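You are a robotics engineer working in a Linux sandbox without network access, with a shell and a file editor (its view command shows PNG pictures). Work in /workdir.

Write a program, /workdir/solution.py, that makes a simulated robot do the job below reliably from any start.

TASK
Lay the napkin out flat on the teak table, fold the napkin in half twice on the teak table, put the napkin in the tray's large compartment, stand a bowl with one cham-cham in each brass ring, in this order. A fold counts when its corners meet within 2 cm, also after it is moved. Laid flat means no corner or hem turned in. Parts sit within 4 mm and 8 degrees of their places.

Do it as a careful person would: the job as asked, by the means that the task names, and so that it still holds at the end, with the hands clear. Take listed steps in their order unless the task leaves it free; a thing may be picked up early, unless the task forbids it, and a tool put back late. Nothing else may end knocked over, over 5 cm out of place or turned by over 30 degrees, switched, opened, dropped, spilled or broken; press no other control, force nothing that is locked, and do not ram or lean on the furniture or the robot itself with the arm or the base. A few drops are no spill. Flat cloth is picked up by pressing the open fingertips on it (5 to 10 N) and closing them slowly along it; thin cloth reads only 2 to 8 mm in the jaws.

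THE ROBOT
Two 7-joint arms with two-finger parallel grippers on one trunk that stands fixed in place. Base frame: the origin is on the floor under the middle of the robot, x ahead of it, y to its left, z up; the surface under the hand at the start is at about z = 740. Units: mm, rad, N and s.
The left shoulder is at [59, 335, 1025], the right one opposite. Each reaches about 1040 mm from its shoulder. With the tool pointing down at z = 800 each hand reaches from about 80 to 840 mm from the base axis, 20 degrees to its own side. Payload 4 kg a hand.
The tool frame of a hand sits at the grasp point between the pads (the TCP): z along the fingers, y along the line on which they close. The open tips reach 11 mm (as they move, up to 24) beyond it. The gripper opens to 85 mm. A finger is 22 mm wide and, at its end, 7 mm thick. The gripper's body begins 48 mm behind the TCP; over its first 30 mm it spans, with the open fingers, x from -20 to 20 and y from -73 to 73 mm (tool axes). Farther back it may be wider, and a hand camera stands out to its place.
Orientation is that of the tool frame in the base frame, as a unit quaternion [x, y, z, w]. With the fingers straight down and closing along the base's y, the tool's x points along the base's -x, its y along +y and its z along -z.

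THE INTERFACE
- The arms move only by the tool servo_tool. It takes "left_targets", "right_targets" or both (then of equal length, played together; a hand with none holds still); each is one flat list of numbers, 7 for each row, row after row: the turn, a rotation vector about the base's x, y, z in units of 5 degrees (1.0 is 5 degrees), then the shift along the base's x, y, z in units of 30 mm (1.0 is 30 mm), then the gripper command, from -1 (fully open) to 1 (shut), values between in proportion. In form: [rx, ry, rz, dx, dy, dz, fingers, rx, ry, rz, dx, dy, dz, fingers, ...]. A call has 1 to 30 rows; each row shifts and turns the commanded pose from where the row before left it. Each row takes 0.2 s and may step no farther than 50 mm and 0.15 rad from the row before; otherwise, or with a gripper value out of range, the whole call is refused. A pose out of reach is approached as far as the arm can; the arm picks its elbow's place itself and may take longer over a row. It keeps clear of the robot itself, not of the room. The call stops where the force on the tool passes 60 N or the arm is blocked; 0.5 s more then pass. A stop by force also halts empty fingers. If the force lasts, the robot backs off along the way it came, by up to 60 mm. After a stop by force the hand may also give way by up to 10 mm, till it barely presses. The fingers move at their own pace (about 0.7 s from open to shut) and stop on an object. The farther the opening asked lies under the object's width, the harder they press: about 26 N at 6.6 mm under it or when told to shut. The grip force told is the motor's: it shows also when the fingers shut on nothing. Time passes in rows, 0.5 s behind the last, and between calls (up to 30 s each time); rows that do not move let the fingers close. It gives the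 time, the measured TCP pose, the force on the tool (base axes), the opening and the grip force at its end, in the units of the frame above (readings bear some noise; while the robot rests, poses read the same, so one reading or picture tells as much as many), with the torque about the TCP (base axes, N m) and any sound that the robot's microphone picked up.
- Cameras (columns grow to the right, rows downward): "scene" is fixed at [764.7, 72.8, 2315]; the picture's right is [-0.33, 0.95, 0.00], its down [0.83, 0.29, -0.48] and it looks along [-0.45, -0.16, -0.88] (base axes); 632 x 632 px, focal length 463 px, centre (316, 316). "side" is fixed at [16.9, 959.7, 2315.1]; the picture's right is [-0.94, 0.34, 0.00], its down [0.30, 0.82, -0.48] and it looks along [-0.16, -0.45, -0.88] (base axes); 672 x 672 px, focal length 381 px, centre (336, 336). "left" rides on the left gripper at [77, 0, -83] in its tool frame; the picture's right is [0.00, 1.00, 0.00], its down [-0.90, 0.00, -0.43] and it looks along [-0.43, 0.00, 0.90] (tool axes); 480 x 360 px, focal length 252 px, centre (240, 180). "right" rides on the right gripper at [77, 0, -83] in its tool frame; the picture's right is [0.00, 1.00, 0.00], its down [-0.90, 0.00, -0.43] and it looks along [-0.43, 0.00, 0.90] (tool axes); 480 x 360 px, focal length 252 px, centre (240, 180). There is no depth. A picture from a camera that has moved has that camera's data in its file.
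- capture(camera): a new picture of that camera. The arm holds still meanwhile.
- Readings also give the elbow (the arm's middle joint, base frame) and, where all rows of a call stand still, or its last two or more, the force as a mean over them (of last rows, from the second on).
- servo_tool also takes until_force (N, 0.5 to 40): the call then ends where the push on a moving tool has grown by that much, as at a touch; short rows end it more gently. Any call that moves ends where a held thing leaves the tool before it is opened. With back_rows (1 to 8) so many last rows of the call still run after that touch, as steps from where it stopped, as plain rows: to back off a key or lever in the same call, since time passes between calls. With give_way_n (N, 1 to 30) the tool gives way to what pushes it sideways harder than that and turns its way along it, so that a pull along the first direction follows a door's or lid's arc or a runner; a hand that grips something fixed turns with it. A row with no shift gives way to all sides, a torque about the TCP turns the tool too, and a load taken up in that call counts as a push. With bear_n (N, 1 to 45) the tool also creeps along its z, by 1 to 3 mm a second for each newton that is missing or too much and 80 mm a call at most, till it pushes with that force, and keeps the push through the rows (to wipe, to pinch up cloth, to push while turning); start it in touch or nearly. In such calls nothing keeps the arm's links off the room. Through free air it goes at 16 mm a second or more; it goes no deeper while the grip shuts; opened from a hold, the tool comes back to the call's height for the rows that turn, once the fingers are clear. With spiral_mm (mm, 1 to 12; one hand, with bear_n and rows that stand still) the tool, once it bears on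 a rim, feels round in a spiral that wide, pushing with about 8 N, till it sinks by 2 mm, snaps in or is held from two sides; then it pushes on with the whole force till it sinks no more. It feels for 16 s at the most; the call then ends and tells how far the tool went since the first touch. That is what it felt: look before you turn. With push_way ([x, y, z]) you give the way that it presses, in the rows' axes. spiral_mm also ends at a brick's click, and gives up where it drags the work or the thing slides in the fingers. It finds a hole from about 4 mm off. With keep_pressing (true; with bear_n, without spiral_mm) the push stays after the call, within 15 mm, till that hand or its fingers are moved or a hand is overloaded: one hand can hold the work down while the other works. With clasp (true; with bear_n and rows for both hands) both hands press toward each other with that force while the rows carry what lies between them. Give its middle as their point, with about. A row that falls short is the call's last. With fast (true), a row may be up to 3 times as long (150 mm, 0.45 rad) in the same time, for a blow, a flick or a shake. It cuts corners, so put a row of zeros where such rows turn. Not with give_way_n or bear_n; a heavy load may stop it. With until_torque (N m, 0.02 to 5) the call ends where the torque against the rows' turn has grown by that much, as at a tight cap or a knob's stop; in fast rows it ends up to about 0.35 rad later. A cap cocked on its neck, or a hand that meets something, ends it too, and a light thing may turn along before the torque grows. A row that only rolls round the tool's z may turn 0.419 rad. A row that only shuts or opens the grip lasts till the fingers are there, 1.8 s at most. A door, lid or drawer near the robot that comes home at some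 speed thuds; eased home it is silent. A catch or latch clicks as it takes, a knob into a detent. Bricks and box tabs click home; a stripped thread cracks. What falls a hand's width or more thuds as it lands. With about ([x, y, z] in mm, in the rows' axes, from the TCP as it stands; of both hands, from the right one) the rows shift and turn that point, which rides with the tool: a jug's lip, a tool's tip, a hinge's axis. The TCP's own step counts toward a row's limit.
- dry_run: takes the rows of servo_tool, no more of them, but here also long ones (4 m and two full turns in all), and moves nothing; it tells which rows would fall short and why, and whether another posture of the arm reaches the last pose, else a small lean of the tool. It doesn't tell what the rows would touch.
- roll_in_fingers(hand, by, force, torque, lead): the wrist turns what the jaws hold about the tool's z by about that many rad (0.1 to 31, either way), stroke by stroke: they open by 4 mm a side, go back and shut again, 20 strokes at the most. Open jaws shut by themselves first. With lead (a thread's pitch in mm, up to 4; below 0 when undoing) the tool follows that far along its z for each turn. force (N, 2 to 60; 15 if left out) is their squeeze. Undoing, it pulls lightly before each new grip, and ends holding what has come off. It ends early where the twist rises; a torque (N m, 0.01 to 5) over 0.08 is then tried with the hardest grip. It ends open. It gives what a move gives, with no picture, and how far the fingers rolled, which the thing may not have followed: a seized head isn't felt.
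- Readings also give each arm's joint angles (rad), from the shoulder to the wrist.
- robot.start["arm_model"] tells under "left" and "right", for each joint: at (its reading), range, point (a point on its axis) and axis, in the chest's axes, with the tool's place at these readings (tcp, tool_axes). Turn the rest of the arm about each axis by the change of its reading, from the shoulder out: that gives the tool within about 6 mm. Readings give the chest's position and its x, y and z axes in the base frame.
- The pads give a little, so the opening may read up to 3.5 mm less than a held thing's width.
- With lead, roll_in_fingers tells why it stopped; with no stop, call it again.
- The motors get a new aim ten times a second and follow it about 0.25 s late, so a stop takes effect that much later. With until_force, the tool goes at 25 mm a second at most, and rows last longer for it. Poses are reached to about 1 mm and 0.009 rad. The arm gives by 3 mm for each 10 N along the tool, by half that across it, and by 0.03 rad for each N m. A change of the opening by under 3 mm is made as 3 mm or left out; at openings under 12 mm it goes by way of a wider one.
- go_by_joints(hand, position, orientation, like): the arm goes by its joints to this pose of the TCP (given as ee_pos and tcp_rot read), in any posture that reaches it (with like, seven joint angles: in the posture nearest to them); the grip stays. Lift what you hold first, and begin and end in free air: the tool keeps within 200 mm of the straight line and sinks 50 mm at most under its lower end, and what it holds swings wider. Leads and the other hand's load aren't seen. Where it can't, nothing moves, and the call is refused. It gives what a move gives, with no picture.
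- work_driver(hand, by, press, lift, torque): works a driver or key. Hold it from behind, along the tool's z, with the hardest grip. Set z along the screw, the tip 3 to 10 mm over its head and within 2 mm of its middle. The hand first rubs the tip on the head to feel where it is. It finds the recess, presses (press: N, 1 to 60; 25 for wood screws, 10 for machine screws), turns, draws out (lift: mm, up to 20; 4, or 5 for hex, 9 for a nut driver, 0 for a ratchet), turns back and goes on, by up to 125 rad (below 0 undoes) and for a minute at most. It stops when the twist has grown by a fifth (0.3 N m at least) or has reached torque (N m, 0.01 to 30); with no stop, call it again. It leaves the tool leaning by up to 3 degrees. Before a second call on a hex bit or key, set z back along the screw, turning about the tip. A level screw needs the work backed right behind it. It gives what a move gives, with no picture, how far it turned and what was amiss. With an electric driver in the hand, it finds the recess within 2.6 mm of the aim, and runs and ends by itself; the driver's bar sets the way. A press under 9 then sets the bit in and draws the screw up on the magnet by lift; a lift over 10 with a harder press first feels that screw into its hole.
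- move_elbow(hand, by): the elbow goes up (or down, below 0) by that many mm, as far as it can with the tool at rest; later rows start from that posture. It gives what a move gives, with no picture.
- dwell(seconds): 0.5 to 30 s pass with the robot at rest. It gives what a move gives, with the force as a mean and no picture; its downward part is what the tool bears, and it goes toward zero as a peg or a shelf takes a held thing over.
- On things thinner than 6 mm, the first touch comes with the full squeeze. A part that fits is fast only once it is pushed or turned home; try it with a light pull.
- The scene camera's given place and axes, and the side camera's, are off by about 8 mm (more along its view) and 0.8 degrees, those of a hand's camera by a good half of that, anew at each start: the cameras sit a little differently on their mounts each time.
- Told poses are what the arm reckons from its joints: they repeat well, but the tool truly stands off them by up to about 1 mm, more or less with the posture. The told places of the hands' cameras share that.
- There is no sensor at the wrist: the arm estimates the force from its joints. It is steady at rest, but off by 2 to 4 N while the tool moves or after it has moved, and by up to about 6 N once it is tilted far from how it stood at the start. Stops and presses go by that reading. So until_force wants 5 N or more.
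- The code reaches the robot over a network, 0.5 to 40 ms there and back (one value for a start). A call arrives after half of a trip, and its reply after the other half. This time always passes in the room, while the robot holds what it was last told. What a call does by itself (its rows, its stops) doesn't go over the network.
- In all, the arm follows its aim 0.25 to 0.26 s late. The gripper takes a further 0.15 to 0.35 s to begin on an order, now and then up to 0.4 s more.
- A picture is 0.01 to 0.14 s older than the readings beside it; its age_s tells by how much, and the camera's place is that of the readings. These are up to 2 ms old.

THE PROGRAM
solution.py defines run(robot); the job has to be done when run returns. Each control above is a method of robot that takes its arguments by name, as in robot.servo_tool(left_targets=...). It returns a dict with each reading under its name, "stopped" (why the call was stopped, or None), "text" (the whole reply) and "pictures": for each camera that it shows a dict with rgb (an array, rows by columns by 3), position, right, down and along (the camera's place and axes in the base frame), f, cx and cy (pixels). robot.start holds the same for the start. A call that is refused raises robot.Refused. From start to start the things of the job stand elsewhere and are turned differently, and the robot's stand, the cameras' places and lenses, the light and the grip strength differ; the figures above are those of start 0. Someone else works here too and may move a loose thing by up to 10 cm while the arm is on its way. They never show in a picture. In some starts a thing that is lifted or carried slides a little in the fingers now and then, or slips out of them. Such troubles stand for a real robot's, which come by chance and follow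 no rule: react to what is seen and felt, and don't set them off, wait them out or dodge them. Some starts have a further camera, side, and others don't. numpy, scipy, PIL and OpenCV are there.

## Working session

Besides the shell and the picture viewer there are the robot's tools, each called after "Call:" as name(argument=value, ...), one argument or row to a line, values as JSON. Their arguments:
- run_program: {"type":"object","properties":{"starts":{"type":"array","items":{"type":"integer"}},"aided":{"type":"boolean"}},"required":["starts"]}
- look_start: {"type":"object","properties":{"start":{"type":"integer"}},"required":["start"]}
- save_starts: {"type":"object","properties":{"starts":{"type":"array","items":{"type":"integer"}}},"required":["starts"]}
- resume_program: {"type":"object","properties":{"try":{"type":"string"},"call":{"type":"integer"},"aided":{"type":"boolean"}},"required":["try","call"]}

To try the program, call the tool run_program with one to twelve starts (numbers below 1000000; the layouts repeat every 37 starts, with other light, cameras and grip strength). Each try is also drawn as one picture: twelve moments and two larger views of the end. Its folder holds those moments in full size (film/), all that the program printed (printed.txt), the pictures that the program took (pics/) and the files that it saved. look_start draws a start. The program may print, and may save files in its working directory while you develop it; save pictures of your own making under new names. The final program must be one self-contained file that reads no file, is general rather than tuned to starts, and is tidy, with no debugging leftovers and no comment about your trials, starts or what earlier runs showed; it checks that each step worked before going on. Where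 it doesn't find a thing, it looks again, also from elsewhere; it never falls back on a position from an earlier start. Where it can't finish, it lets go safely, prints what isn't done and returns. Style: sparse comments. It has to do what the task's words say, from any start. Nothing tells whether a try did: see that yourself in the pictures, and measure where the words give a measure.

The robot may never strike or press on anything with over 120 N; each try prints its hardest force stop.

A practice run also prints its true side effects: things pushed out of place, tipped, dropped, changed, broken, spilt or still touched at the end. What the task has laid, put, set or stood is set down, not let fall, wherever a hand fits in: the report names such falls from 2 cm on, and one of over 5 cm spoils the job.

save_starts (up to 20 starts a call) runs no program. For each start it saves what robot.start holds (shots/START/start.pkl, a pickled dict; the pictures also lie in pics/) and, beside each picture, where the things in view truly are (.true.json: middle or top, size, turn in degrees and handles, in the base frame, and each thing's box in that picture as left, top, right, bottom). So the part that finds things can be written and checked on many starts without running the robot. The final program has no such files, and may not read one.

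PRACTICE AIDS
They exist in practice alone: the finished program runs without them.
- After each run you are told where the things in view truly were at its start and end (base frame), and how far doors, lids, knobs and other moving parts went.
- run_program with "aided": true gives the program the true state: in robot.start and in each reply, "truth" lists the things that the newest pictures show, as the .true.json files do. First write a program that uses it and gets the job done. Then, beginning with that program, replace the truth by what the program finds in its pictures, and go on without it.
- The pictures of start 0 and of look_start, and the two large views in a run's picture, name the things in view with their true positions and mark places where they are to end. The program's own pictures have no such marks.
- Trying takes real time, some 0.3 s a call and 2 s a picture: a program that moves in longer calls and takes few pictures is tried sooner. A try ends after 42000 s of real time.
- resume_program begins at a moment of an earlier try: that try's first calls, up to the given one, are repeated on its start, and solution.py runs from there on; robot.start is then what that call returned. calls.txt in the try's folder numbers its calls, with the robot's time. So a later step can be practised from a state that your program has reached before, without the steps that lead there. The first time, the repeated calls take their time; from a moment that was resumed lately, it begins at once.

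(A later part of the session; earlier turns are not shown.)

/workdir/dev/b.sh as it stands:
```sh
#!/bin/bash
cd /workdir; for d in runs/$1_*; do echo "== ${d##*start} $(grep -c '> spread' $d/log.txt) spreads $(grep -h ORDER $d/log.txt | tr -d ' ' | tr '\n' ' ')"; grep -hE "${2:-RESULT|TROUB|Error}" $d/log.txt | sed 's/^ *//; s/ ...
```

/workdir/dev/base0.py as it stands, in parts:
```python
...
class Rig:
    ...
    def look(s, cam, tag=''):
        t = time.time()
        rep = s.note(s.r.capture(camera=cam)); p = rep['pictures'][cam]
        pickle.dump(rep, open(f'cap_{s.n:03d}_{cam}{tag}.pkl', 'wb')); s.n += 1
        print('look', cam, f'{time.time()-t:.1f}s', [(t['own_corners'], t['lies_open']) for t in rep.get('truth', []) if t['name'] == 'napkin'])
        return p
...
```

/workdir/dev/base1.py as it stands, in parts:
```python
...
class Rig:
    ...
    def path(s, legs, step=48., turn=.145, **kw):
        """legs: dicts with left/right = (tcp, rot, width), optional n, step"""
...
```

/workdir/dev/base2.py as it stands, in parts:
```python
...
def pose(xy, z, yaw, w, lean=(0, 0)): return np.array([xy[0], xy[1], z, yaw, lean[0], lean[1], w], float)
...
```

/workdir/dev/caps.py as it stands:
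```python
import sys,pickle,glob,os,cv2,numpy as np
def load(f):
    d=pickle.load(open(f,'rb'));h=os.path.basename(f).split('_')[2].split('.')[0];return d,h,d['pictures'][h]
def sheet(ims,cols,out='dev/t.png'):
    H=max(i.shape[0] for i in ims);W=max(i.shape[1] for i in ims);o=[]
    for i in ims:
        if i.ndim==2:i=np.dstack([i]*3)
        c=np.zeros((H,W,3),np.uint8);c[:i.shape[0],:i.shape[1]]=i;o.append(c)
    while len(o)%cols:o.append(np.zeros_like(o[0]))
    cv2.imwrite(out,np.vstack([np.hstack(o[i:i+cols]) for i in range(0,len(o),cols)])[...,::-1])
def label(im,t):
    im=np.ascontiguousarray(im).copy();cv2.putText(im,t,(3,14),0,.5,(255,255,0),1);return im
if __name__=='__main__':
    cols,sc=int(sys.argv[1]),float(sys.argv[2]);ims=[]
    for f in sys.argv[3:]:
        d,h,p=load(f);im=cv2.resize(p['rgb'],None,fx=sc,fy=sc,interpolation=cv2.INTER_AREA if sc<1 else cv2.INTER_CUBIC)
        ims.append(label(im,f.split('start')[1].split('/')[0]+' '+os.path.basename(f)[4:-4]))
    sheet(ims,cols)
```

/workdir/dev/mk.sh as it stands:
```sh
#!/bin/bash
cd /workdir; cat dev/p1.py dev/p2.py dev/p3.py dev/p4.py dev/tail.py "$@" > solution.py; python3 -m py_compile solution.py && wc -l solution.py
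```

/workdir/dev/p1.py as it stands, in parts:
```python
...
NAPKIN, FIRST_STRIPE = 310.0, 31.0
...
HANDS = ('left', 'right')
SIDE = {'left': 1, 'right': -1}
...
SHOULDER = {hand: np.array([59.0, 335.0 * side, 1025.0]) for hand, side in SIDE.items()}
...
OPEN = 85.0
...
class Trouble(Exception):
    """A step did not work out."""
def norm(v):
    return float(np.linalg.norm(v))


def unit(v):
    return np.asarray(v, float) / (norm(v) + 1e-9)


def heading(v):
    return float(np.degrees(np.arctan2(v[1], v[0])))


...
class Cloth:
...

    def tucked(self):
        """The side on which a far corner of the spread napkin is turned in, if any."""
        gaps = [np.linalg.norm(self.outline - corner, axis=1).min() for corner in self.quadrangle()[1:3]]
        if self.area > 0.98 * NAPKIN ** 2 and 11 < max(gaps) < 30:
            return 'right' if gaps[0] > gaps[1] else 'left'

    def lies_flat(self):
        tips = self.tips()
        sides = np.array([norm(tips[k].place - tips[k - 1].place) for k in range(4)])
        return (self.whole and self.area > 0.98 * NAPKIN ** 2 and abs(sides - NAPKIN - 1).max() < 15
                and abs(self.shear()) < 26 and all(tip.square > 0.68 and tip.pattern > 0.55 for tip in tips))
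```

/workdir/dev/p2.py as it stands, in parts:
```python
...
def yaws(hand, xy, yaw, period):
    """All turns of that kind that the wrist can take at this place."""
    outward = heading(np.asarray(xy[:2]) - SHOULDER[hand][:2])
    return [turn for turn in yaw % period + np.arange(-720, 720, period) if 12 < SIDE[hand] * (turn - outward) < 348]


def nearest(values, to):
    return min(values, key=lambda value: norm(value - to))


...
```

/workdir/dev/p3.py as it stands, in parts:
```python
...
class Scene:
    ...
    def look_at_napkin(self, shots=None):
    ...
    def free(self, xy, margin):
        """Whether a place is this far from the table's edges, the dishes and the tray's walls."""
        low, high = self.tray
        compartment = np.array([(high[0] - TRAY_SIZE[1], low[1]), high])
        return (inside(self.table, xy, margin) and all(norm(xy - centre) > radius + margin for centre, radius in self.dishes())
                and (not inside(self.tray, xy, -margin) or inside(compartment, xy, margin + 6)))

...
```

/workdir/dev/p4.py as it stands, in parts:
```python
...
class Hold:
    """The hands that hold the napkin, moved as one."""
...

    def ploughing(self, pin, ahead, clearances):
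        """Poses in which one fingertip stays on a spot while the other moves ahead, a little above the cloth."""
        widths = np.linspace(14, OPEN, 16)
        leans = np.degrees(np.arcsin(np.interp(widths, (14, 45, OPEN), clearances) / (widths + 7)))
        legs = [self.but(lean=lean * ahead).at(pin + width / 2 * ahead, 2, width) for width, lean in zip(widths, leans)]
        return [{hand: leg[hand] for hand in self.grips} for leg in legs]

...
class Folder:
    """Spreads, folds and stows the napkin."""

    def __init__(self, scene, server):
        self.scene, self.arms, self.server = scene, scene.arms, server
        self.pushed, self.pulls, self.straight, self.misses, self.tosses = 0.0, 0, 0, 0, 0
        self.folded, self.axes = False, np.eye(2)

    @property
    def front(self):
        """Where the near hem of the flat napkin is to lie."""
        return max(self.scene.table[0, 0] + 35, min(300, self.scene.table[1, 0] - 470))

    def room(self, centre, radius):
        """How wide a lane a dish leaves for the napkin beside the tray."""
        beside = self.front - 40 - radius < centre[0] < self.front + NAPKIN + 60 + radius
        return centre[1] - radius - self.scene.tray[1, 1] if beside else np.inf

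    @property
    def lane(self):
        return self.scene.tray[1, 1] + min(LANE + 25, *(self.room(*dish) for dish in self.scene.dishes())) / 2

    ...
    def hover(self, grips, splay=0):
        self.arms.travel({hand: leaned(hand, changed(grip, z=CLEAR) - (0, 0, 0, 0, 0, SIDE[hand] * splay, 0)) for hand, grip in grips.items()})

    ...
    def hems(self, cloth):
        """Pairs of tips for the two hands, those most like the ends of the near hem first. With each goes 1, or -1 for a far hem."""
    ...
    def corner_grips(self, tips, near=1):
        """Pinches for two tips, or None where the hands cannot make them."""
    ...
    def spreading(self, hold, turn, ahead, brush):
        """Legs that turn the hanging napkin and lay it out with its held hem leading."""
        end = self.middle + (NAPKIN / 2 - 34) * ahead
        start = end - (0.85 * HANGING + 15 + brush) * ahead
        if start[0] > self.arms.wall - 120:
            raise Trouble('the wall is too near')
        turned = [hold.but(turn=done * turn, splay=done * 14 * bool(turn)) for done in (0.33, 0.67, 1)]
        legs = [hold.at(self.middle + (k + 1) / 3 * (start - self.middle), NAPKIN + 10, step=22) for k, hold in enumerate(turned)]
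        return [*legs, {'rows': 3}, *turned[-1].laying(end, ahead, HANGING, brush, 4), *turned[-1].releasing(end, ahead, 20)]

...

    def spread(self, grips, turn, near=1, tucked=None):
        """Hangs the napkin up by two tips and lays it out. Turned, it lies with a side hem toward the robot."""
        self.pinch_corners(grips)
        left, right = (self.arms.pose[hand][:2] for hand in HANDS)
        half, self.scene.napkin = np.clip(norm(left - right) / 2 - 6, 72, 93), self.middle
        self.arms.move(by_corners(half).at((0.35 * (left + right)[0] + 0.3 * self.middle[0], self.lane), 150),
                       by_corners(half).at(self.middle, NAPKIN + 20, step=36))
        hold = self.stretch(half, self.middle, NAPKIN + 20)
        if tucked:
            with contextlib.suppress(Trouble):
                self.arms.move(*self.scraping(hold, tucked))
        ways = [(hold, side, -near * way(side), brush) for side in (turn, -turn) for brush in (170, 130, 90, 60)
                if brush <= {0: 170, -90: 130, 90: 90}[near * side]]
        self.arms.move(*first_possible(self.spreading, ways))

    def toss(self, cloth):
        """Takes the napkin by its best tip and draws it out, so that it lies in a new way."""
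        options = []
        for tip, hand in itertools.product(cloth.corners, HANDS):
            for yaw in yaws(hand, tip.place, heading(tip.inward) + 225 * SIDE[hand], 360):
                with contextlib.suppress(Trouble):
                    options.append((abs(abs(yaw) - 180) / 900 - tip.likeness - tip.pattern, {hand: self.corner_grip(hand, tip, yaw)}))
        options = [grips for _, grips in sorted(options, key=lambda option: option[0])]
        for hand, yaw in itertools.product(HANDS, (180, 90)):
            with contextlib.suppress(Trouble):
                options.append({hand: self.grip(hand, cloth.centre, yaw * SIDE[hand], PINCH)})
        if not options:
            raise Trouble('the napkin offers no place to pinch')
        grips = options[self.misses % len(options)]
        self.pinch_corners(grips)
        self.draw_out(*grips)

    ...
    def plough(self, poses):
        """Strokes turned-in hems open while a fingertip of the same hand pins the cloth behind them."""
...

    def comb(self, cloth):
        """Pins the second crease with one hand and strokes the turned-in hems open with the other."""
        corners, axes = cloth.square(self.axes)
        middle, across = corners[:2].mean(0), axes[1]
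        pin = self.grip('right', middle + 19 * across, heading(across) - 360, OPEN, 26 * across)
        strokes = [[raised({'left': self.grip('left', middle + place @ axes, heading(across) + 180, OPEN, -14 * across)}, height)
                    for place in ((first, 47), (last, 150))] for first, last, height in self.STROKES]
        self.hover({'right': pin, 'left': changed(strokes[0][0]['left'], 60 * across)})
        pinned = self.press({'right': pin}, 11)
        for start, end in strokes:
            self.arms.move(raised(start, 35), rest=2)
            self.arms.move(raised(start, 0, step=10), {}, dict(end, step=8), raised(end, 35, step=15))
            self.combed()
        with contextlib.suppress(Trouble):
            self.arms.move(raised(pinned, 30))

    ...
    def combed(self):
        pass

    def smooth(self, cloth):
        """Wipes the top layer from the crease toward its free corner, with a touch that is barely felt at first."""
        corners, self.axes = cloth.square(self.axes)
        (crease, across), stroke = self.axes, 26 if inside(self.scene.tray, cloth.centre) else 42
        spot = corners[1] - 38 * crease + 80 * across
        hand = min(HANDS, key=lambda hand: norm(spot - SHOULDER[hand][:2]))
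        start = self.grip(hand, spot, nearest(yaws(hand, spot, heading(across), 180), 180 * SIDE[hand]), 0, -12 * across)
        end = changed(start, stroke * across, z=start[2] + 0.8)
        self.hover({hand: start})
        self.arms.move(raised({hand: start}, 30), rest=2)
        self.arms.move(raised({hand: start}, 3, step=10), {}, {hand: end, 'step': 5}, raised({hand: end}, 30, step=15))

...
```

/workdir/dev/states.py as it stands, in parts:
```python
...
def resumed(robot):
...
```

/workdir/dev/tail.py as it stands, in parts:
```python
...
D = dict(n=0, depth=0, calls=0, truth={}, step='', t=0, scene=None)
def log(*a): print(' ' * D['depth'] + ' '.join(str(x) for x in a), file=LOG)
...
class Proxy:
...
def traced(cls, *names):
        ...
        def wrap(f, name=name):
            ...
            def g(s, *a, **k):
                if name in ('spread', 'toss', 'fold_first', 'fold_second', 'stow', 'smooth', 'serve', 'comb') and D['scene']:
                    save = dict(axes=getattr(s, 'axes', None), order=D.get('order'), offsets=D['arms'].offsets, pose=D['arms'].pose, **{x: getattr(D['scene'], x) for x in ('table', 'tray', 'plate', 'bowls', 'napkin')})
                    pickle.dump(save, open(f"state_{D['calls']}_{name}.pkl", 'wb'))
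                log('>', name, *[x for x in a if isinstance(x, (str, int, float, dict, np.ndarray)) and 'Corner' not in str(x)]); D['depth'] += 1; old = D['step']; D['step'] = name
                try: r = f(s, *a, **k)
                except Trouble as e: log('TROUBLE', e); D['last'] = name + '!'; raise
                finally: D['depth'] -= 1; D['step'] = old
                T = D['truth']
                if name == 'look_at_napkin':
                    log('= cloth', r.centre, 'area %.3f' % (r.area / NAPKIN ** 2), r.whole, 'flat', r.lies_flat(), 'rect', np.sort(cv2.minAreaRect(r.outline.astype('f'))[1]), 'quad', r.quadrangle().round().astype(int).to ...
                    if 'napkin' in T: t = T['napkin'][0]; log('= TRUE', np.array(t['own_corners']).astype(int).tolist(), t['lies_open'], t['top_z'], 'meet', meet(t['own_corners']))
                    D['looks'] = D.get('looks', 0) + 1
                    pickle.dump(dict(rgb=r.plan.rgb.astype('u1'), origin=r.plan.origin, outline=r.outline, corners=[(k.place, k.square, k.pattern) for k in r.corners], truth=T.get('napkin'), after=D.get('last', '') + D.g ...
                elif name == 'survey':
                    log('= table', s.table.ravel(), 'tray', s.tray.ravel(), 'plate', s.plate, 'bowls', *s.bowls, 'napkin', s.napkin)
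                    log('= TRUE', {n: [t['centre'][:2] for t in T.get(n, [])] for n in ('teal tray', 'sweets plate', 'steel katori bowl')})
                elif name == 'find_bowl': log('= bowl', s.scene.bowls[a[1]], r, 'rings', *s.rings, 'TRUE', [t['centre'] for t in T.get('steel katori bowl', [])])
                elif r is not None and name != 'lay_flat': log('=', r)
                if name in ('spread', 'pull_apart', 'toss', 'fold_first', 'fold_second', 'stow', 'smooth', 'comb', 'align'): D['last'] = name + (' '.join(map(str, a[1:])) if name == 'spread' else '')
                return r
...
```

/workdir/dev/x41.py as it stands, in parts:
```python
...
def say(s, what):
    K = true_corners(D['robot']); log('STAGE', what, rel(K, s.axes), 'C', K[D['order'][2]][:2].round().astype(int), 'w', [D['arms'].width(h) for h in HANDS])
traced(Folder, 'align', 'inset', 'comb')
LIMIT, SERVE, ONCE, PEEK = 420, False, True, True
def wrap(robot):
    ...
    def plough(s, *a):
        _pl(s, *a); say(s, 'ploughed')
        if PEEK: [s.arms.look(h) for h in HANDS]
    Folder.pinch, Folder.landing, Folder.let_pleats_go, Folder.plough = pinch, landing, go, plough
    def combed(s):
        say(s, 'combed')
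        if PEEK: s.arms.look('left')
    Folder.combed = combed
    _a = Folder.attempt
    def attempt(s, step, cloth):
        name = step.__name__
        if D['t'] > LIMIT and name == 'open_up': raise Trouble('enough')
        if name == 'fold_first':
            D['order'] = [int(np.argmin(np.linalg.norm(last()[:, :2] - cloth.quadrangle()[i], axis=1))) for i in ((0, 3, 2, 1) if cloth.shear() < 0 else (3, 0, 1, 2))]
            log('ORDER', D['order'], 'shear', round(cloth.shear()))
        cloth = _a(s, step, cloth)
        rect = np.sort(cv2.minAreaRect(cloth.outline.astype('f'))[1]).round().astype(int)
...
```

```bash
cd /workdir; for s in 797 780; do echo == $s; grep -E '> (spread|toss|pull_apart)|= cloth|= TRUE \[|TROUB' runs/095_start$s/log.txt | sed 's/^ *//' | cut -c1-260; done
```

```text
== 797
= cloth [413.5 -89.7] area 0.283 True flat False rect [194.4 236. ] quad [[314, -167], [544, -141], [390, 154], [359, 405]] [([297, -114], 0.8, 0.01), ([312, -116], -0.18, 0.52), ([331, -177], 0.94, 0.87), ([528, -160], 0.9, 0.29), ([531, -109], 0.31, 0.45), (
= TRUE [[528, -145, 741], [476, -56, 741], [436, 20, 741], [331, -172, 741]] 0.27 822.0 meet [103, 86, 219, 199, 189, 186]
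> pull_apart {'left': array([391.1,   8.4, 741.4, 231.2,   0. ,   0. ,   0. ]), 'right': array([ 337.2, -164.1,  741.4, -205.8,    0. ,    0. ,    0. ])} {'left': array([367.4,  20.8, 741.4, 215.5,   0. ,   0. ,   0. ]), 'right': array([ 320.2, -261.3,  741.4,
= cloth [ 412.2 -120.8] area 0.372 True flat False rect [207.8 283.1] quad [[308, -254], [517, -184], [540, -566], [383, 146]] [([315, -235], 0.98, 0.86), ([492, -193], 0.4, -0.09), ([531, -166], 0.6, 0.2), ([529, -140], 0.39, 0.19), ([514, -48], 0.96, 0.45), 
= TRUE [[526, -130, 741], [488, -68, 741], [418, 37, 741], [315, -232, 741]] 0.36 798.0 meet [73, 126, 288, 234, 199, 238]
> pull_apart {'left': array([411.4,  29.8, 741.4, 142.4,   0. ,   0. ,   0. ]), 'right': array([ 325.9, -226. ,  741.4, -231.6,    0. ,    0. ,    0. ])} {'left': array([390.3,  20.8, 741.4, 211.1,   0. ,   0. ,   0. ]), 'right': array([ 321.3, -256.8,  741.4,
= cloth [ 411.9 -139.1] area 0.411 True flat False rect [205.8 304.6] quad [[301, -279], [501, -225], [504, -204], [378, 80]] [([313, -264], 0.92, 0.85), ([502, -199], 0.3, 0.13), ([532, -166], 0.56, 0.2), ([526, -132], 0.27, 0.54), ([530, -116], 0.58, 0.56), 
= TRUE [[526, -129, 741], [493, -69, 741], [391, 30, 741], [311, -260, 741]] 0.39 796.0 meet [68, 142, 301, 252, 209, 264]
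> spread {'left': array([384. ,   1.4, 741.4, 142.9,   0. ,   0. ,  46. ]), 'right': array([ 329.7, -234.3,  741.4, -185.5,    0. ,    0. ,   46. ])} 0 1
= cloth [ 456.  -124.5] area 0.997 True flat False rect [316.2 321.8] quad [[304, -283], [622, -271], [602, 30], [302, 35]] [([305, -282], 0.98, 0.86), ([620, -272], 0.99, 0.74), ([591, 22], 0.37, 0.16), ([566, 38], 0.48, 0.36), ([305, 39], 0.96, 0.82)]
= TRUE [[619, -272, 741], [573, 20, 741], [305, 37, 741], [303, -279, 741]] 0.93 754.0 meet [296, 269, 316, 316, 441, 403]
> spread {'left': array([316.6,   7.1, 741.4, 175.6,   0. ,   0. ,  46. ]), 'right': array([ 319. , -251.2,  741.4, -179.8,    0. ,    0. ,   46. ])} 0 1 left
= cloth [ 458.1 -125.8] area 1.043 True flat False rect [320.8 322.4] quad [[300, -281], [615, -287], [619, 27], [303, 38]] [([300, -281], 0.91, 0.85), ([613, -289], 0.99, 0.76), ([596, 27], 0.39, 0.35), ([300, 39], 0.98, 0.85)]
= TRUE [[611, -287, 741], [599, 8, 741], [302, 37, 741], [297, -277, 741]] 1.0 746.0 meet [295, 298, 314, 314, 448, 415]
> spread {'left': array([313. ,   7.7, 741.4, 177.5,   0. ,   0. ,  46. ]), 'right': array([ 315.1, -250.2,  741.4, -181.6,    0. ,    0. ,   46. ])} 0 1 left
= cloth [ 459.8 -132.8] area 1.038 True flat False rect [320.2 320.8] quad [[301, -288], [615, -294], [620, 21], [306, 30]] [([299, -284], 0.9, 0.87), ([614, -295], 1.0, 0.76), ([596, 23], 0.47, 0.28), ([302, 32], 0.97, 0.83)]
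= TRUE [[613, -294, 741], [600, 4, 741], [303, 30, 741], [297, -280, 741]] 0.98 747.0 meet [298, 298, 310, 316, 448, 415]
> spread {'left': array([314.5,   0.2, 741.4, 177.2,   0. ,   0. ,  46. ]), 'right': array([ 315.5, -254. ,  741.4, -184.7,    0. ,    0. ,   46. ])} 90 1
= cloth [ 454.3 -125.4] area 1.039 True flat False rect [317.1 322.6] quad [[290, -278], [604, -288], [616, 29], [304, 39]] [([295, -280], 0.86, 0.85), ([606, -288], 0.93, 0.75), ([618, 27], 0.97, 0.81), ([330, 37], 0.3, 0.17), ([302, 17], 0.56, 0.33)]
= TRUE [[618, 24, 741], [320, 18, 741], [294, -278, 741], [604, -288, 741]] 0.98 747.0 meet [298, 297, 310, 312, 443, 417]
> spread {'left': array([326.3,  -7.3, 741.4, 200.4,   0. ,   0. ,  46. ]), 'right': array([ 309.8, -249. ,  741.4, -180.7,    0. ,    0. ,   46. ])} -90 1
= cloth [ 477.4 -122.1] area 1.031 True flat False rect [316.6 322.2] quad [[330, -288], [643, -272], [622, 46], [315, 28]] [([332, -289], 0.96, 0.85), ([644, -271], 0.98, 0.76), ([609, 41], 0.48, 0.43), ([319, 28], 0.81, 0.81)]
= TRUE [[643, -270, 741], [610, 23, 741], [319, 26, 741], [329, -285, 741]] 0.98 752.0 meet [295, 291, 311, 314, 439, 417]
> spread {'left': array([332.3,  -2.9, 741.4, 179.1,   0. ,   0. ,  46. ]), 'right': array([ 341. , -255.9,  741.4, -171.5,    0. ,    0. ,   46. ])} 0 1 left
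= cloth [ 461.  -122.6] area 1.052 True flat False rect [320.9 321.3] quad [[306, -284], [622, -278], [618, 39], [300, 34]] [([307, -284], 0.87, 0.84), ([622, -279], 0.99, 0.76), ([616, 19], 0.35, 0.25), ([597, 40], 0.56, 0.25), ([301, 37], 0.93, 0.8)]
= TRUE [[621, -278, 741], [601, 21, 741], [302, 33, 741], [304, -281, 741]] 0.98 747.0 meet [300, 299, 314, 317, 446, 424]
> spread {'left': array([314.2,   5.5, 741.4, 179.3,   0. ,   0. ,  46. ]), 'right': array([ 319.3, -252.4,  741.4, -176.4,    0. ,    0. ,   46. ])} 0 1 left
= cloth [ 461.3 -126.1] area 1.050 True flat False rect [319.4 322.5] quad [[305, -284], [619, -286], [621, 30], [305, 36]] [([301, -282], 0.9, 0.86), ([619, -286], 0.97, 0.74), ([619, 10], 0.37, 0.21), ([601, 32], 0.46, 0.29), ([304, 37], 0.98, 0.82)]
= TRUE [[617, -286, 741], [603, 14, 741], [304, 36, 741], [299, -280, 741]] 0.99 746.0 meet [300, 300, 316, 318, 449, 423]
> spread {'left': array([315.8,   5.7, 741.4, 176.8,   0. ,   0. ,  46. ]), 'right': array([ 316.6, -251.8,  741.4, -183. ,    0. ,    0. ,   46. ])} 0 1 left
= cloth [ 460.  -123.5] area 1.053 True flat False rect [321.  321.7] quad [[301, -280], [617, -285], [620, 32], [303, 39]] [([302, -280], 0.91, 0.86), ([617, -284], 0.98, 0.76), ([618, 13], 0.36, 0.21), ([599, 35], 0.54, 0.26), ([303, 40], 0.97, 0.83)]
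= TRUE [[615, -284, 741], [603, 16, 741], [302, 38, 741], [299, -277, 741]] 1.0 747.0 meet [300, 302, 315, 316, 449, 422]
== 780
= cloth [374.2  94.6] area 0.276 True flat False rect [191.3 230.7] quad [[229, 20], [492, 33], [281, 618], [358, 226]] [([289, 13], 0.91, 0.67), ([430, 26], 0.67, -0.1), ([482, 23], 0.96, 0.11), ([486, 127], 0.61, 0.22), ([450, 163], 0.77, 0.27), ([394, 205],
= TRUE [[482, 33, 741], [439, 132, 742], [392, 205, 741], [290, 13, 741]] 0.26 819.0 meet [108, 87, 217, 193, 194, 191]
> pull_apart {'left': array([382.6, 197.2, 741.4, 126. ,   0. ,   0. ,   0. ]), 'right': array([ 296.2,   25.3,  741.4, -210.7,    0. ,    0. ,    0. ])} {'left': array([377.1, 135. , 741.4, 205.8,   0. ,   0. ,   0. ]), 'right': array([ 283.2, -135.1,  741.4,
= cloth [382.1  -0.5] area 0.421 True flat False rect [190.6 305.4] quad [[254, -166], [431, -90], [515, 113], [335, 120]] [([278, -146], 0.99, 0.69), ([480, 131], 0.94, 0.21), ([374, 149], 0.98, 0.63), ([465, -41], 0.26, -0.2)]
= TRUE [[485, 43, 743], [465, 118, 741], [375, 148, 741], [276, -143, 741]] 0.4 795.0 meet [78, 95, 307, 280, 152, 322]
> spread {'left': array([371.6, 115.5, 741.4, 151. ,   0. ,   0. ,  46. ]), 'right': array([ 291.7, -114.6,  741.4, -179.6,    0. ,    0. ,   46. ])} 0 1
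= cloth [444.9 -11.5] area 0.926 True flat False rect [307.6 316.6] quad [[300, -174], [602, -150], [581, 161], [306, 139]] [([297, -175], 0.98, 0.84), ([602, -151], 0.97, 0.73), ([588, 97], 0.64, 0.2), ([527, 155], 0.52, 0.46), ([300, 130], 0.91, 0.55)]
= TRUE [[601, -150, 741], [532, 106, 742], [299, 129, 741], [295, -174, 741]] 0.88 756.0 meet [265, 234, 303, 307, 411, 367]
> spread {'left': array([320.8, 103. , 741.4, 193.8,   0. ,   0. ,  46. ]), 'right': array([ 310.2, -143.1,  741.4, -178.1,    0. ,    0. ,   46. ])} 0 1
= cloth [447.2   7. ] area 0.899 True flat False rect [307.1 315.8] quad [[299, -156], [603, -128], [570, 187], [315, 151]] [([298, -158], 0.92, 0.81), ([603, -128], 0.96, 0.75), ([535, 183], 0.65, 0.22), ([340, 153], 0.45, 0.01)]
= TRUE [[602, -126, 741], [535, 156, 741], [372, 114, 741], [297, -156, 741]] 0.85 764.0 meet [290, 168, 280, 306, 332, 392]
> spread {'left': array([348.7, 120.1, 741.4, 169.7,   0. ,   0. ,  46. ]), 'right': array([ 310.3, -126.3,  741.4, -176.3,    0. ,    0. ,   46. ])} -90 1
= cloth [484.3  16.9] area 0.895 True flat False rect [314.9 315.9] quad [[384, -163], [683, -74], [615, 158], [297, 144]] [([381, -162], 0.97, 0.86), ([623, -93], 0.54, 0.12), ([666, -11], 0.49, 0.28), ([618, 152], 0.64, 0.44), ([301, 142], 0.92, 0.85)]
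= TRUE [[379, -160, 741], [620, -42, 750], [591, 110, 743], [303, 142, 741]] 0.85 756.0 meet [268, 155, 290, 311, 343, 367]
> spread {'left': array([319.3, 113.8, 741.4, 189.1,   0. ,   0. ,  46. ]), 'right': array([ 386.6, -128.7,  741.4, -165. ,    0. ,    0. ,   46. ])} 0 1
= cloth [457.  -11.6] area 0.961 True flat False rect [318.7 320.7] quad [[304, -157], [622, -159], [620, 101], [305, 163]] [([302, -157], 0.96, 0.84), ([596, -157], 0.42, 0.23), ([618, -137], 0.46, 0.27), ([604, 122], 0.88, 0.17), ([310, 162], 0.97, 0.86)]
= TRUE [[301, -155, 741], [601, -138, 741], [611, 93, 741], [311, 160, 743]] 0.91 765.0 meet [300, 231, 307, 315, 397, 416]
> spread {'left': array([321.7, 130.1, 741.4, 176.2,   0. ,   0. ,  46. ]), 'right': array([ 316.1, -125.9,  741.4, -179.5,    0. ,    0. ,   46. ])} 0 1
= cloth [458.2  -9.1] area 0.978 True flat False rect [319.  322.1] quad [[307, -160], [624, -154], [621, 110], [302, 163]] [([307, -161], 0.99, 0.84), ([600, -154], 0.38, 0.25), ([621, -134], 0.43, 0.26), ([610, 124], 0.82, 0.35), ([304, 159], 0.97, 0.87)]
= TRUE [[304, -159, 741], [604, -136, 741], [609, 94, 742], [304, 157, 743]] 0.92 756.0 meet [301, 230, 311, 316, 396, 419]
> spread {'left': array([317.2, 127.9, 741.4, 178.4,   0. ,   0. ,  46. ]), 'right': array([ 318.4, -129. ,  741.4, -175.7,    0. ,    0. ,   46. ])} 90 1
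= cloth [449.4 -10.8] area 0.970 True flat False rect [314.  319.7] quad [[285, -163], [600, -164], [595, 151], [318, 150]] [([291, -167], 0.96, 0.8), ([600, -163], 0.86, 0.64), ([573, 150], 0.48, 0.28), ([317, 135], 0.62, 0.3)]
= TRUE [[598, -162, 741], [576, 134, 741], [351, 134, 743], [290, -165, 744]] 0.92 759.0 meet [297, 225, 305, 308, 386, 414]
> spread {'left': array([334.8, 105.8, 741.4, 186.5,   0. ,   0. ,  46. ]), 'right': array([ 301.5, -134.7,  741.4, -173.4,    0. ,    0. ,   46. ])} -90 1
= cloth [475.5   9.1] area 0.930 True flat False rect [315.2 317. ] quad [[354, -162], [661, -113], [612, 157], [306, 155]] [([353, -158], 0.84, 0.82), ([604, -122], 0.56, 0.16), ([651, -46], 0.51, 0.21), ([579, 157], 0.56, -0.19), ([307, 152], 0.92, 0.84)]
= TRUE [[349, -157, 741], [606, -77, 750], [571, 105, 745], [308, 152, 741]] 0.88 764.0 meet [269, 185, 267, 312, 343, 376]
> spread {'left': array([324.2, 122.2, 741.4, 185.4,   0. ,   0. ,  46. ]), 'right': array([ 360.5, -125.2,  741.4, -168.7,    0. ,    0. ,   46. ])} 0 1
= cloth [457.2 -10.1] area 0.986 True flat False rect [318. 320.] quad [[306, -163], [621, -157], [620, 116], [302, 160]] [([304, -162], 0.97, 0.84), ([600, -155], 0.4, 0.28), ([619, -135], 0.44, 0.25), ([612, 119], 0.67, 0.38), ([302, 156], 0.97, 0.86)]
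= TRUE [[303, -161, 741], [603, -137, 741], [605, 91, 741], [302, 155, 741]] 0.92 756.0 meet [301, 228, 310, 316, 393, 419]
> spread {'left': array([316. , 124.9, 741.4, 179.7,   0. ,   0. ,  46. ]), 'right': array([ 318. , -130.9,  741.4, -179.6,    0. ,    0. ,   46. ])} 0 1 right
= cloth [456.7 -12.8] area 0.987 True flat False rect [317.7 321.3] quad [[306, -166], [621, -159], [619, 114], [299, 156]] [([304, -165], 0.96, 0.84), ([600, -159], 0.44, 0.27), ([620, -137], 0.43, 0.24), ([612, 117], 0.73, 0.42), ([301, 152], 0.98, 0.84)]
= TRUE [[302, -164, 741], [603, -141, 741], [604, 89, 741], [301, 152, 741]] 0.93 756.0 meet [302, 230, 309, 316, 394, 421]
> spread {'left': array([315. , 121. , 741.4, 179.9,   0. ,   0. ,  46. ]), 'right': array([ 317.9, -133.8,  741.4, -179.1,    0. ,    0. ,   46. ])} 0 1 right
= cloth [457.8 -20.1] area 0.990 True flat False rect [318.  321.2] quad [[304, -172], [621, -168], [621, 107], [303, 150]] [([302, -171], 0.98, 0.84), ([599, -168], 0.45, 0.25), ([619, -148], 0.44, 0.26), ([618, 111], 0.89, 0.45), ([305, 147], 0.92, 0.85)]
= TRUE [[301, -169, 741], [602, -150, 741], [607, 83, 741], [305, 146, 741]] 0.93 756.0 meet [302, 233, 309, 315, 396, 419]
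```

```bash
cd /workdir; cat dev/z.py; python3 - <<'E'
import sys,pickle,cv2,numpy as np
sys.path.insert(0,'dev')
from caps import sheet,label
ims=[]
for s,ks in (('095_start797',(5,6,7,11)),('095_start780',(3,6,7,11))):
    import glob
    fs=sorted(glob.glob(f'runs/{s}/cloth_*.pkl'))
    for k in ks:
        d=pickle.load(open(fs[min(k,len(fs))-1],'rb'))
        im=d['rgb'].astype('f');im=np.ascontiguousarray((255*np.clip(im/np.percentile(im,99),0,1)**.9).astype('u1'))
        lo,hi=d['outline'].min(0),d['outline'].max(0);c=(lo+hi)/2-d['origin'];size=400;h=185;kk=size/(2*h)
        im=cv2.warpAffine(im,np.array([[kk,0,size/2-kk*c[1]],[0,kk,size/2-kk*c[0]]]),(size,size),flags=cv2.INTER_CUBIC)
        ims.append(label(im,s[-3:]+f' {k}'))
sheet(ims,4)
E
```

```text
import sys,os,cv2,numpy as np
sys.path.insert(0,'/workdir/dev')
from caps import *
# z.py cols scale x0 y0 x1 y1 caps...: brightened crops
cols,sc=int(sys.argv[1]),float(sys.argv[2]);x0,y0,x1,y1=map(int,sys.argv[3:7]);ims=[]
for f in sys.argv[7:]:
    d,h,p=load(f);im=p['rgb'][y0:y1,x0:x1].astype('f');im=(255*np.clip(im/np.percentile(im,99.5),0,1)**.65).astype('u1')
    ims.append(label(cv2.resize(im,None,fx=sc,fy=sc,interpolation=cv2.INTER_CUBIC),f.split('runs/')[1][:3]+' '+f.split('start')[1][:3]+' '+os.path.basename(f)[4:-5]))
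sheet(ims,cols)
```

View /workdir/dev/t.png

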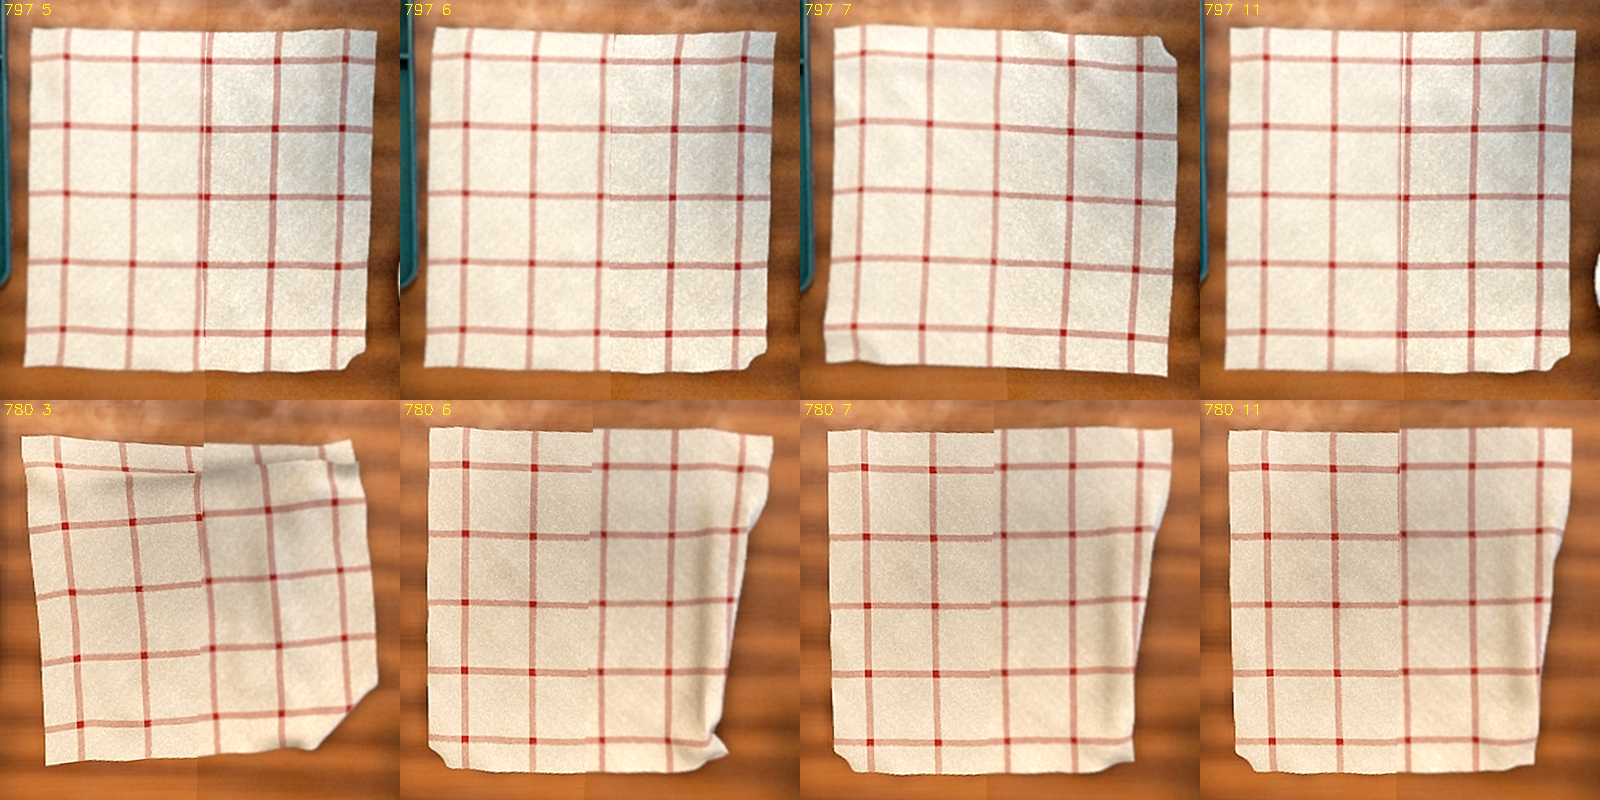

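```bash
cd /workdir; cp dev/p4.py dev/p4_100.py; cp dev/p1.py dev/p1_100.py; python3 - <<'E'
import re
p=open('dev/p1.py').read()
a=p.index('    def tucked(self):'); b=p.index('    def lies_flat(self):')
p=p[:a]+'''    def ears(self):
        """For each turned-in corner of the spread napkin: the middle of its fold, and the way to where the corner belongs."""
        box = cv2.minAreaRect(self.outline.astype(np.float32))
        if self.area < 0.93 * NAPKIN ** 2 or min(box[1]) < NAPKIN - 4:
            return []
        ears = []
        for corner in cv2.boxPoints(box):
            fold = self.outline[np.argmin(np.linalg.norm(self.outline - corner, axis=1))]
            if 8 < norm(corner - fold) < 60 and not min(self.corners, key=lambda tip: norm(tip.place - corner)).open:
                ears.append((fold, corner - fold))
        return ears

'''+p[b:]
p=p.replace("all(tip.square > 0.68 and tip.pattern > 0.55 for tip in tips))","all(tip.open for tip in tips))")
p=p.replace('''    @property
    def clean(self):''','''    @property
    def open(self):
        return self.square > 0.68 and self.pattern > 0.55

    @property
    def clean(self):''')
open('dev/p1.py','w').write(p)
p=open('dev/p4.py').read()
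a=p.index('    def comb(self, cloth):'); b=p.index('    def smooth(self, cloth):')
p=p[:a]+p[b:]
p=p.replace('''    def ploughing(self, pin, ahead, clearances):''','''    def ploughing(self, pin, ahead, clearances, opening=OPEN):''')
p=p.replace("widths = np.linspace(14, OPEN, 16)","widths = np.linspace(14, opening, int(opening / 4.7) - 2)")
p=p.replace('''        if start[0] > self.arms.wall - 120:
            raise Trouble('the wall is too near')''','''        if not max(self.scene.table[0, 0] + 15, 200) < start[0] < self.arms.wall - 120:
            raise Trouble('there is no room to spread the napkin')''')
p=p.replace("def spread(self, grips, turn, near=1, tucked=None):","def spread(self, grips, turn, near=1, tucked=None):")
p=p.replace('''    def toss(self, cloth):''','''    def open_ears(self, cloth):
        for fold, out in cloth.ears():
            ahead = unit(unit(out) + 0.5 * unit(fold - cloth.centre))
            pin, opening = fold - (norm(out) + 27) * ahead, min(OPEN, 2 * norm(out) + 36)
            while opening > 36 and not self.scene.free(pin + (opening + 4) * ahead, 12):
                opening -= 3
            hand = min(HANDS, key=lambda hand: norm(fold - SHOULDER[hand][:2]))
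            hold = Hold({hand: pose((0, 0), 0, nearest(yaws(hand, pin, heading(ahead) + 90, 180), 180 * SIDE[hand]), 0)})
            poses = hold.ploughing(pin, ahead, (0.7, 2, 4), opening)
            self.hover(poses[0])
            self.plough(poses)

    def toss(self, cloth):''')
open('dev/p4.py','w').write(p)
x=open('dev/x41.py').read()
x=x.replace("traced(Folder, 'align', 'inset', 'comb')","traced(Folder, 'align', 'inset', 'open_ears')")
a=x.index('    def combed(s):'); b=x.index('    _a = Folder.attempt')
x=x[:a]+x[b:]
x=x.replace("_pl(s, *a); say(s, 'ploughed')\n        if PEEK: [s.arms.look(h) for h in HANDS]","\n        if PEEK and D['step'] == 'open_ears': [s.arms.look(h) for h in a[0][0]]\n        _pl(s, *a)\n        if D['step'] == 'fold_second': say(s, 'ploughed')\n        if PEEK: [s.arms.look(h) for h in a[0][0]]")
open('dev/x41.py','w').write(x)
t=open('dev/tail.py').read()
t=t.replace("'stow', 'smooth', 'comb', 'align'): D['last']","'stow', 'smooth', 'open_ears', 'align'): D['last']").replace("'smooth', 'serve', 'comb') and","'smooth', 'serve', 'open_ears') and")
open('dev/tail.py','w').write(t)
E
grep -n "ways = " -A3 dev/p4.py | head; cat > dev/x45.py <<'E'
def trial(robot):
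    scene, s = resumed(robot)
    wrap(robot)
    cloth = scene.look_at_napkin(); log('EARS', cloth.ears())
    for tips, near in s.hems(cloth)[:6]:
        grips = s.corner_grips(tips, near)
        if grips: break
    s.spread(grips, 0, -near)
    for k in range(3):
        cloth = scene.look_at_napkin(); log('EARS', cloth.ears(), cloth.lies_flat())
        if not cloth.ears(): break
        s.open_ears(cloth)
    else: cloth = scene.look_at_napkin()
E
ls runs/095_start780/state*; python3 dev/emb.py runs/095_start797/state_73_spread.pkl runs/095_start780/state_1[01]?_spread.pkl; dev/mk.sh dev/states.py dev/x41.py dev/x45.py; grep -n "^#7[0-5]\|> spread" runs/095_start797/log.txt | cut -c1-100 | head
```

```text
292:        ways = [(hold, side, -near * way(side), brush) for side in (turn, -turn) for brush in (170, 130, 90, 60)
293-                if brush <= {0: 170, -90: 130, 90: 90}[near * side]]
294-        self.arms.move(*first_possible(self.spreading, ways))
295-
runs/095_start780/state_118_spread.pkl
runs/095_start780/state_138_spread.pkl
runs/095_start780/state_160_spread.pkl
runs/095_start780/state_17_spread.pkl
runs/095_start780/state_180_spread.pkl
runs/095_start780/state_203_spread.pkl
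runs/095_start780/state_38_spread.pkl
runs/095_start780/state_59_spread.pkl
runs/095_start780/state_78_spread.pkl
runs/095_start780/state_98_spread.pkl
1719 solution.py
46:> spread {'left': array([384. ,   1.4, 741.4, 142.9,   0. ,   0. ,  46. ]), 'right': array([ 329.
71:> spread {'left': array([316.6,   7.1, 741.4, 175.6,   0. ,   0. ,  46. ]), 'right': array([ 319.
99:> spread {'left': array([313. ,   7.7, 741.4, 177.5,   0. ,   0. ,  46. ]), 'right': array([ 315.
129:> spread {'left': array([314.5,   0.2, 741.4, 177.2,   0. ,   0. ,  46. ]), 'right': array([ 315
154:> spread {'left': array([326.3,  -7.3, 741.4, 200.4,   0. ,   0. ,  46. ]), 'right': array([ 309
177:> spread {'left': array([332.3,  -2.9, 741.4, 179.1,   0. ,   0. ,  46. ]), 'right': array([ 341
205:> spread {'left': array([314.2,   5.5, 741.4, 179.3,   0. ,   0. ,  46. ]), 'right': array([ 319
233:> spread {'left': array([315.8,   5.7, 741.4, 176.8,   0. ,   0. ,  46. ]), 'right': array([ 316
```

Call:
resume_program(
  try="095_start797",
  call=73,
  aided=true,
)

```text
start 797: the program ran to its end; ended at 184 s after 23 calls; force stops 0; side effects: none; picture: runs/101_start797/film.png
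truly, at the start (base frame, mm): napkin middle [434.0, -92.0, 766.0], its own corners [[528.0, -145.0, 741.0], [476.0, -56.0, 741.0], [436.0, 20.0, 741.0], [331.0, -172.0, 741.0]], 27% lying open; teak table top [483.0, -92.0, 740.0], turned 90.0 degrees; tray's large compartment top [434.0, -400.0, 744.0], turned 90.0 degrees; steel katori bowl middle [350.0, 220.0, 754.0], turned -6.0 degrees; coconut cham-cham middle [542.0, 121.0, 755.0], turned 163.0 degrees; steel katori bowl middle [331.0, 114.0, 754.0], turned -77.0 degrees; coconut cham-cham middle [525.0, 69.0, 755.0], turned 163.0 degrees; sweets plate middle [534.0, 95.0, 748.0], turned 73.0 degrees; teal tray middle [383.0, -400.0, 749.0], turned -90.0 degrees
truly, at the end (base frame, mm): napkin middle [506.0, -137.0, 742.0], its own corners [[360.0, -298.0, 742.0], [377.0, 1.0, 751.0], [581.0, 15.0, 742.0], [570.0, -277.0, 742.0]], 83% lying open; teak table top [483.0, -92.0, 740.0], turned 90.0 degrees; tray's large compartment top [434.0, -403.0, 744.0], turned 91.0 degrees; steel katori bowl middle [350.0, 220.0, 754.0], turned -6.0 degrees; coconut cham-cham middle [539.0, 149.0, 755.0], turned 165.0 degrees; steel katori bowl middle [331.0, 114.0, 754.0], turned -77.0 degrees; coconut cham-cham middle [525.0, 96.0, 755.0], turned 165.0 degrees; sweets plate middle [532.0, 123.0, 748.0], turned 75.0 degrees; teal tray middle [383.0, -404.0, 749.0], turned -89.0 degrees
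```

Call:
resume_program(
  try="095_start780",
  call=118,
  aided=true,
)

```text
start 780: the program ran to its end; ended at 252 s after 23 calls; force stops 0; side effects: none; picture: runs/102_start780/film.png
truly, at the start (base frame, mm): napkin middle [395.0, 90.0, 767.0], its own corners [[482.0, 33.0, 741.0], [439.0, 132.0, 742.0], [392.0, 205.0, 741.0], [290.0, 13.0, 741.0]], 26% lying open; teak table top [483.0, 8.0, 740.0], turned 90.0 degrees; tray's large compartment top [434.0, -300.0, 744.0], turned 90.0 degrees; steel katori bowl middle [268.0, 447.0, 754.0], turned 66.0 degrees; coconut cham-cham middle [456.0, 315.0, 755.0], turned -176.0 degrees; steel katori bowl middle [279.0, 324.0, 754.0], turned 40.0 degrees; coconut cham-cham middle [460.0, 260.0, 755.0], turned -176.0 degrees; sweets plate middle [458.0, 287.0, 748.0], turned 94.0 degrees; teal tray middle [383.0, -300.0, 749.0], turned -90.0 degrees; chrome bezel middle [515.0, 572.0, 743.0], turned -90.0 degrees; stove knob middle [605.0, 575.0, 751.0], turned -55.0 degrees; large brass crown middle [405.0, 605.0, 747.0], turned -90.0 degrees
truly, at the end (base frame, mm): napkin middle [505.0, -1.0, 742.0], its own corners [[582.0, -158.0, 741.0], [370.0, -137.0, 753.0], [362.0, 153.0, 749.0], [581.0, 149.0, 743.0]], 82% lying open; teak table top [483.0, 8.0, 740.0], turned 90.0 degrees; tray's large compartment top [434.0, -300.0, 744.0], turned 90.0 degrees; steel katori bowl middle [268.0, 447.0, 754.0], turned 66.0 degrees; coconut cham-cham middle [456.0, 315.0, 755.0], turned -176.0 degrees; steel katori bowl middle [279.0, 324.0, 754.0], turned 40.0 degrees; coconut cham-cham middle [460.0, 260.0, 755.0], turned -176.0 degrees; sweets plate middle [458.0, 287.0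, 748.0], turned 94.0 degrees; teal tray middle [383.0, -300.0, 749.0], turned -90.0 degrees
```

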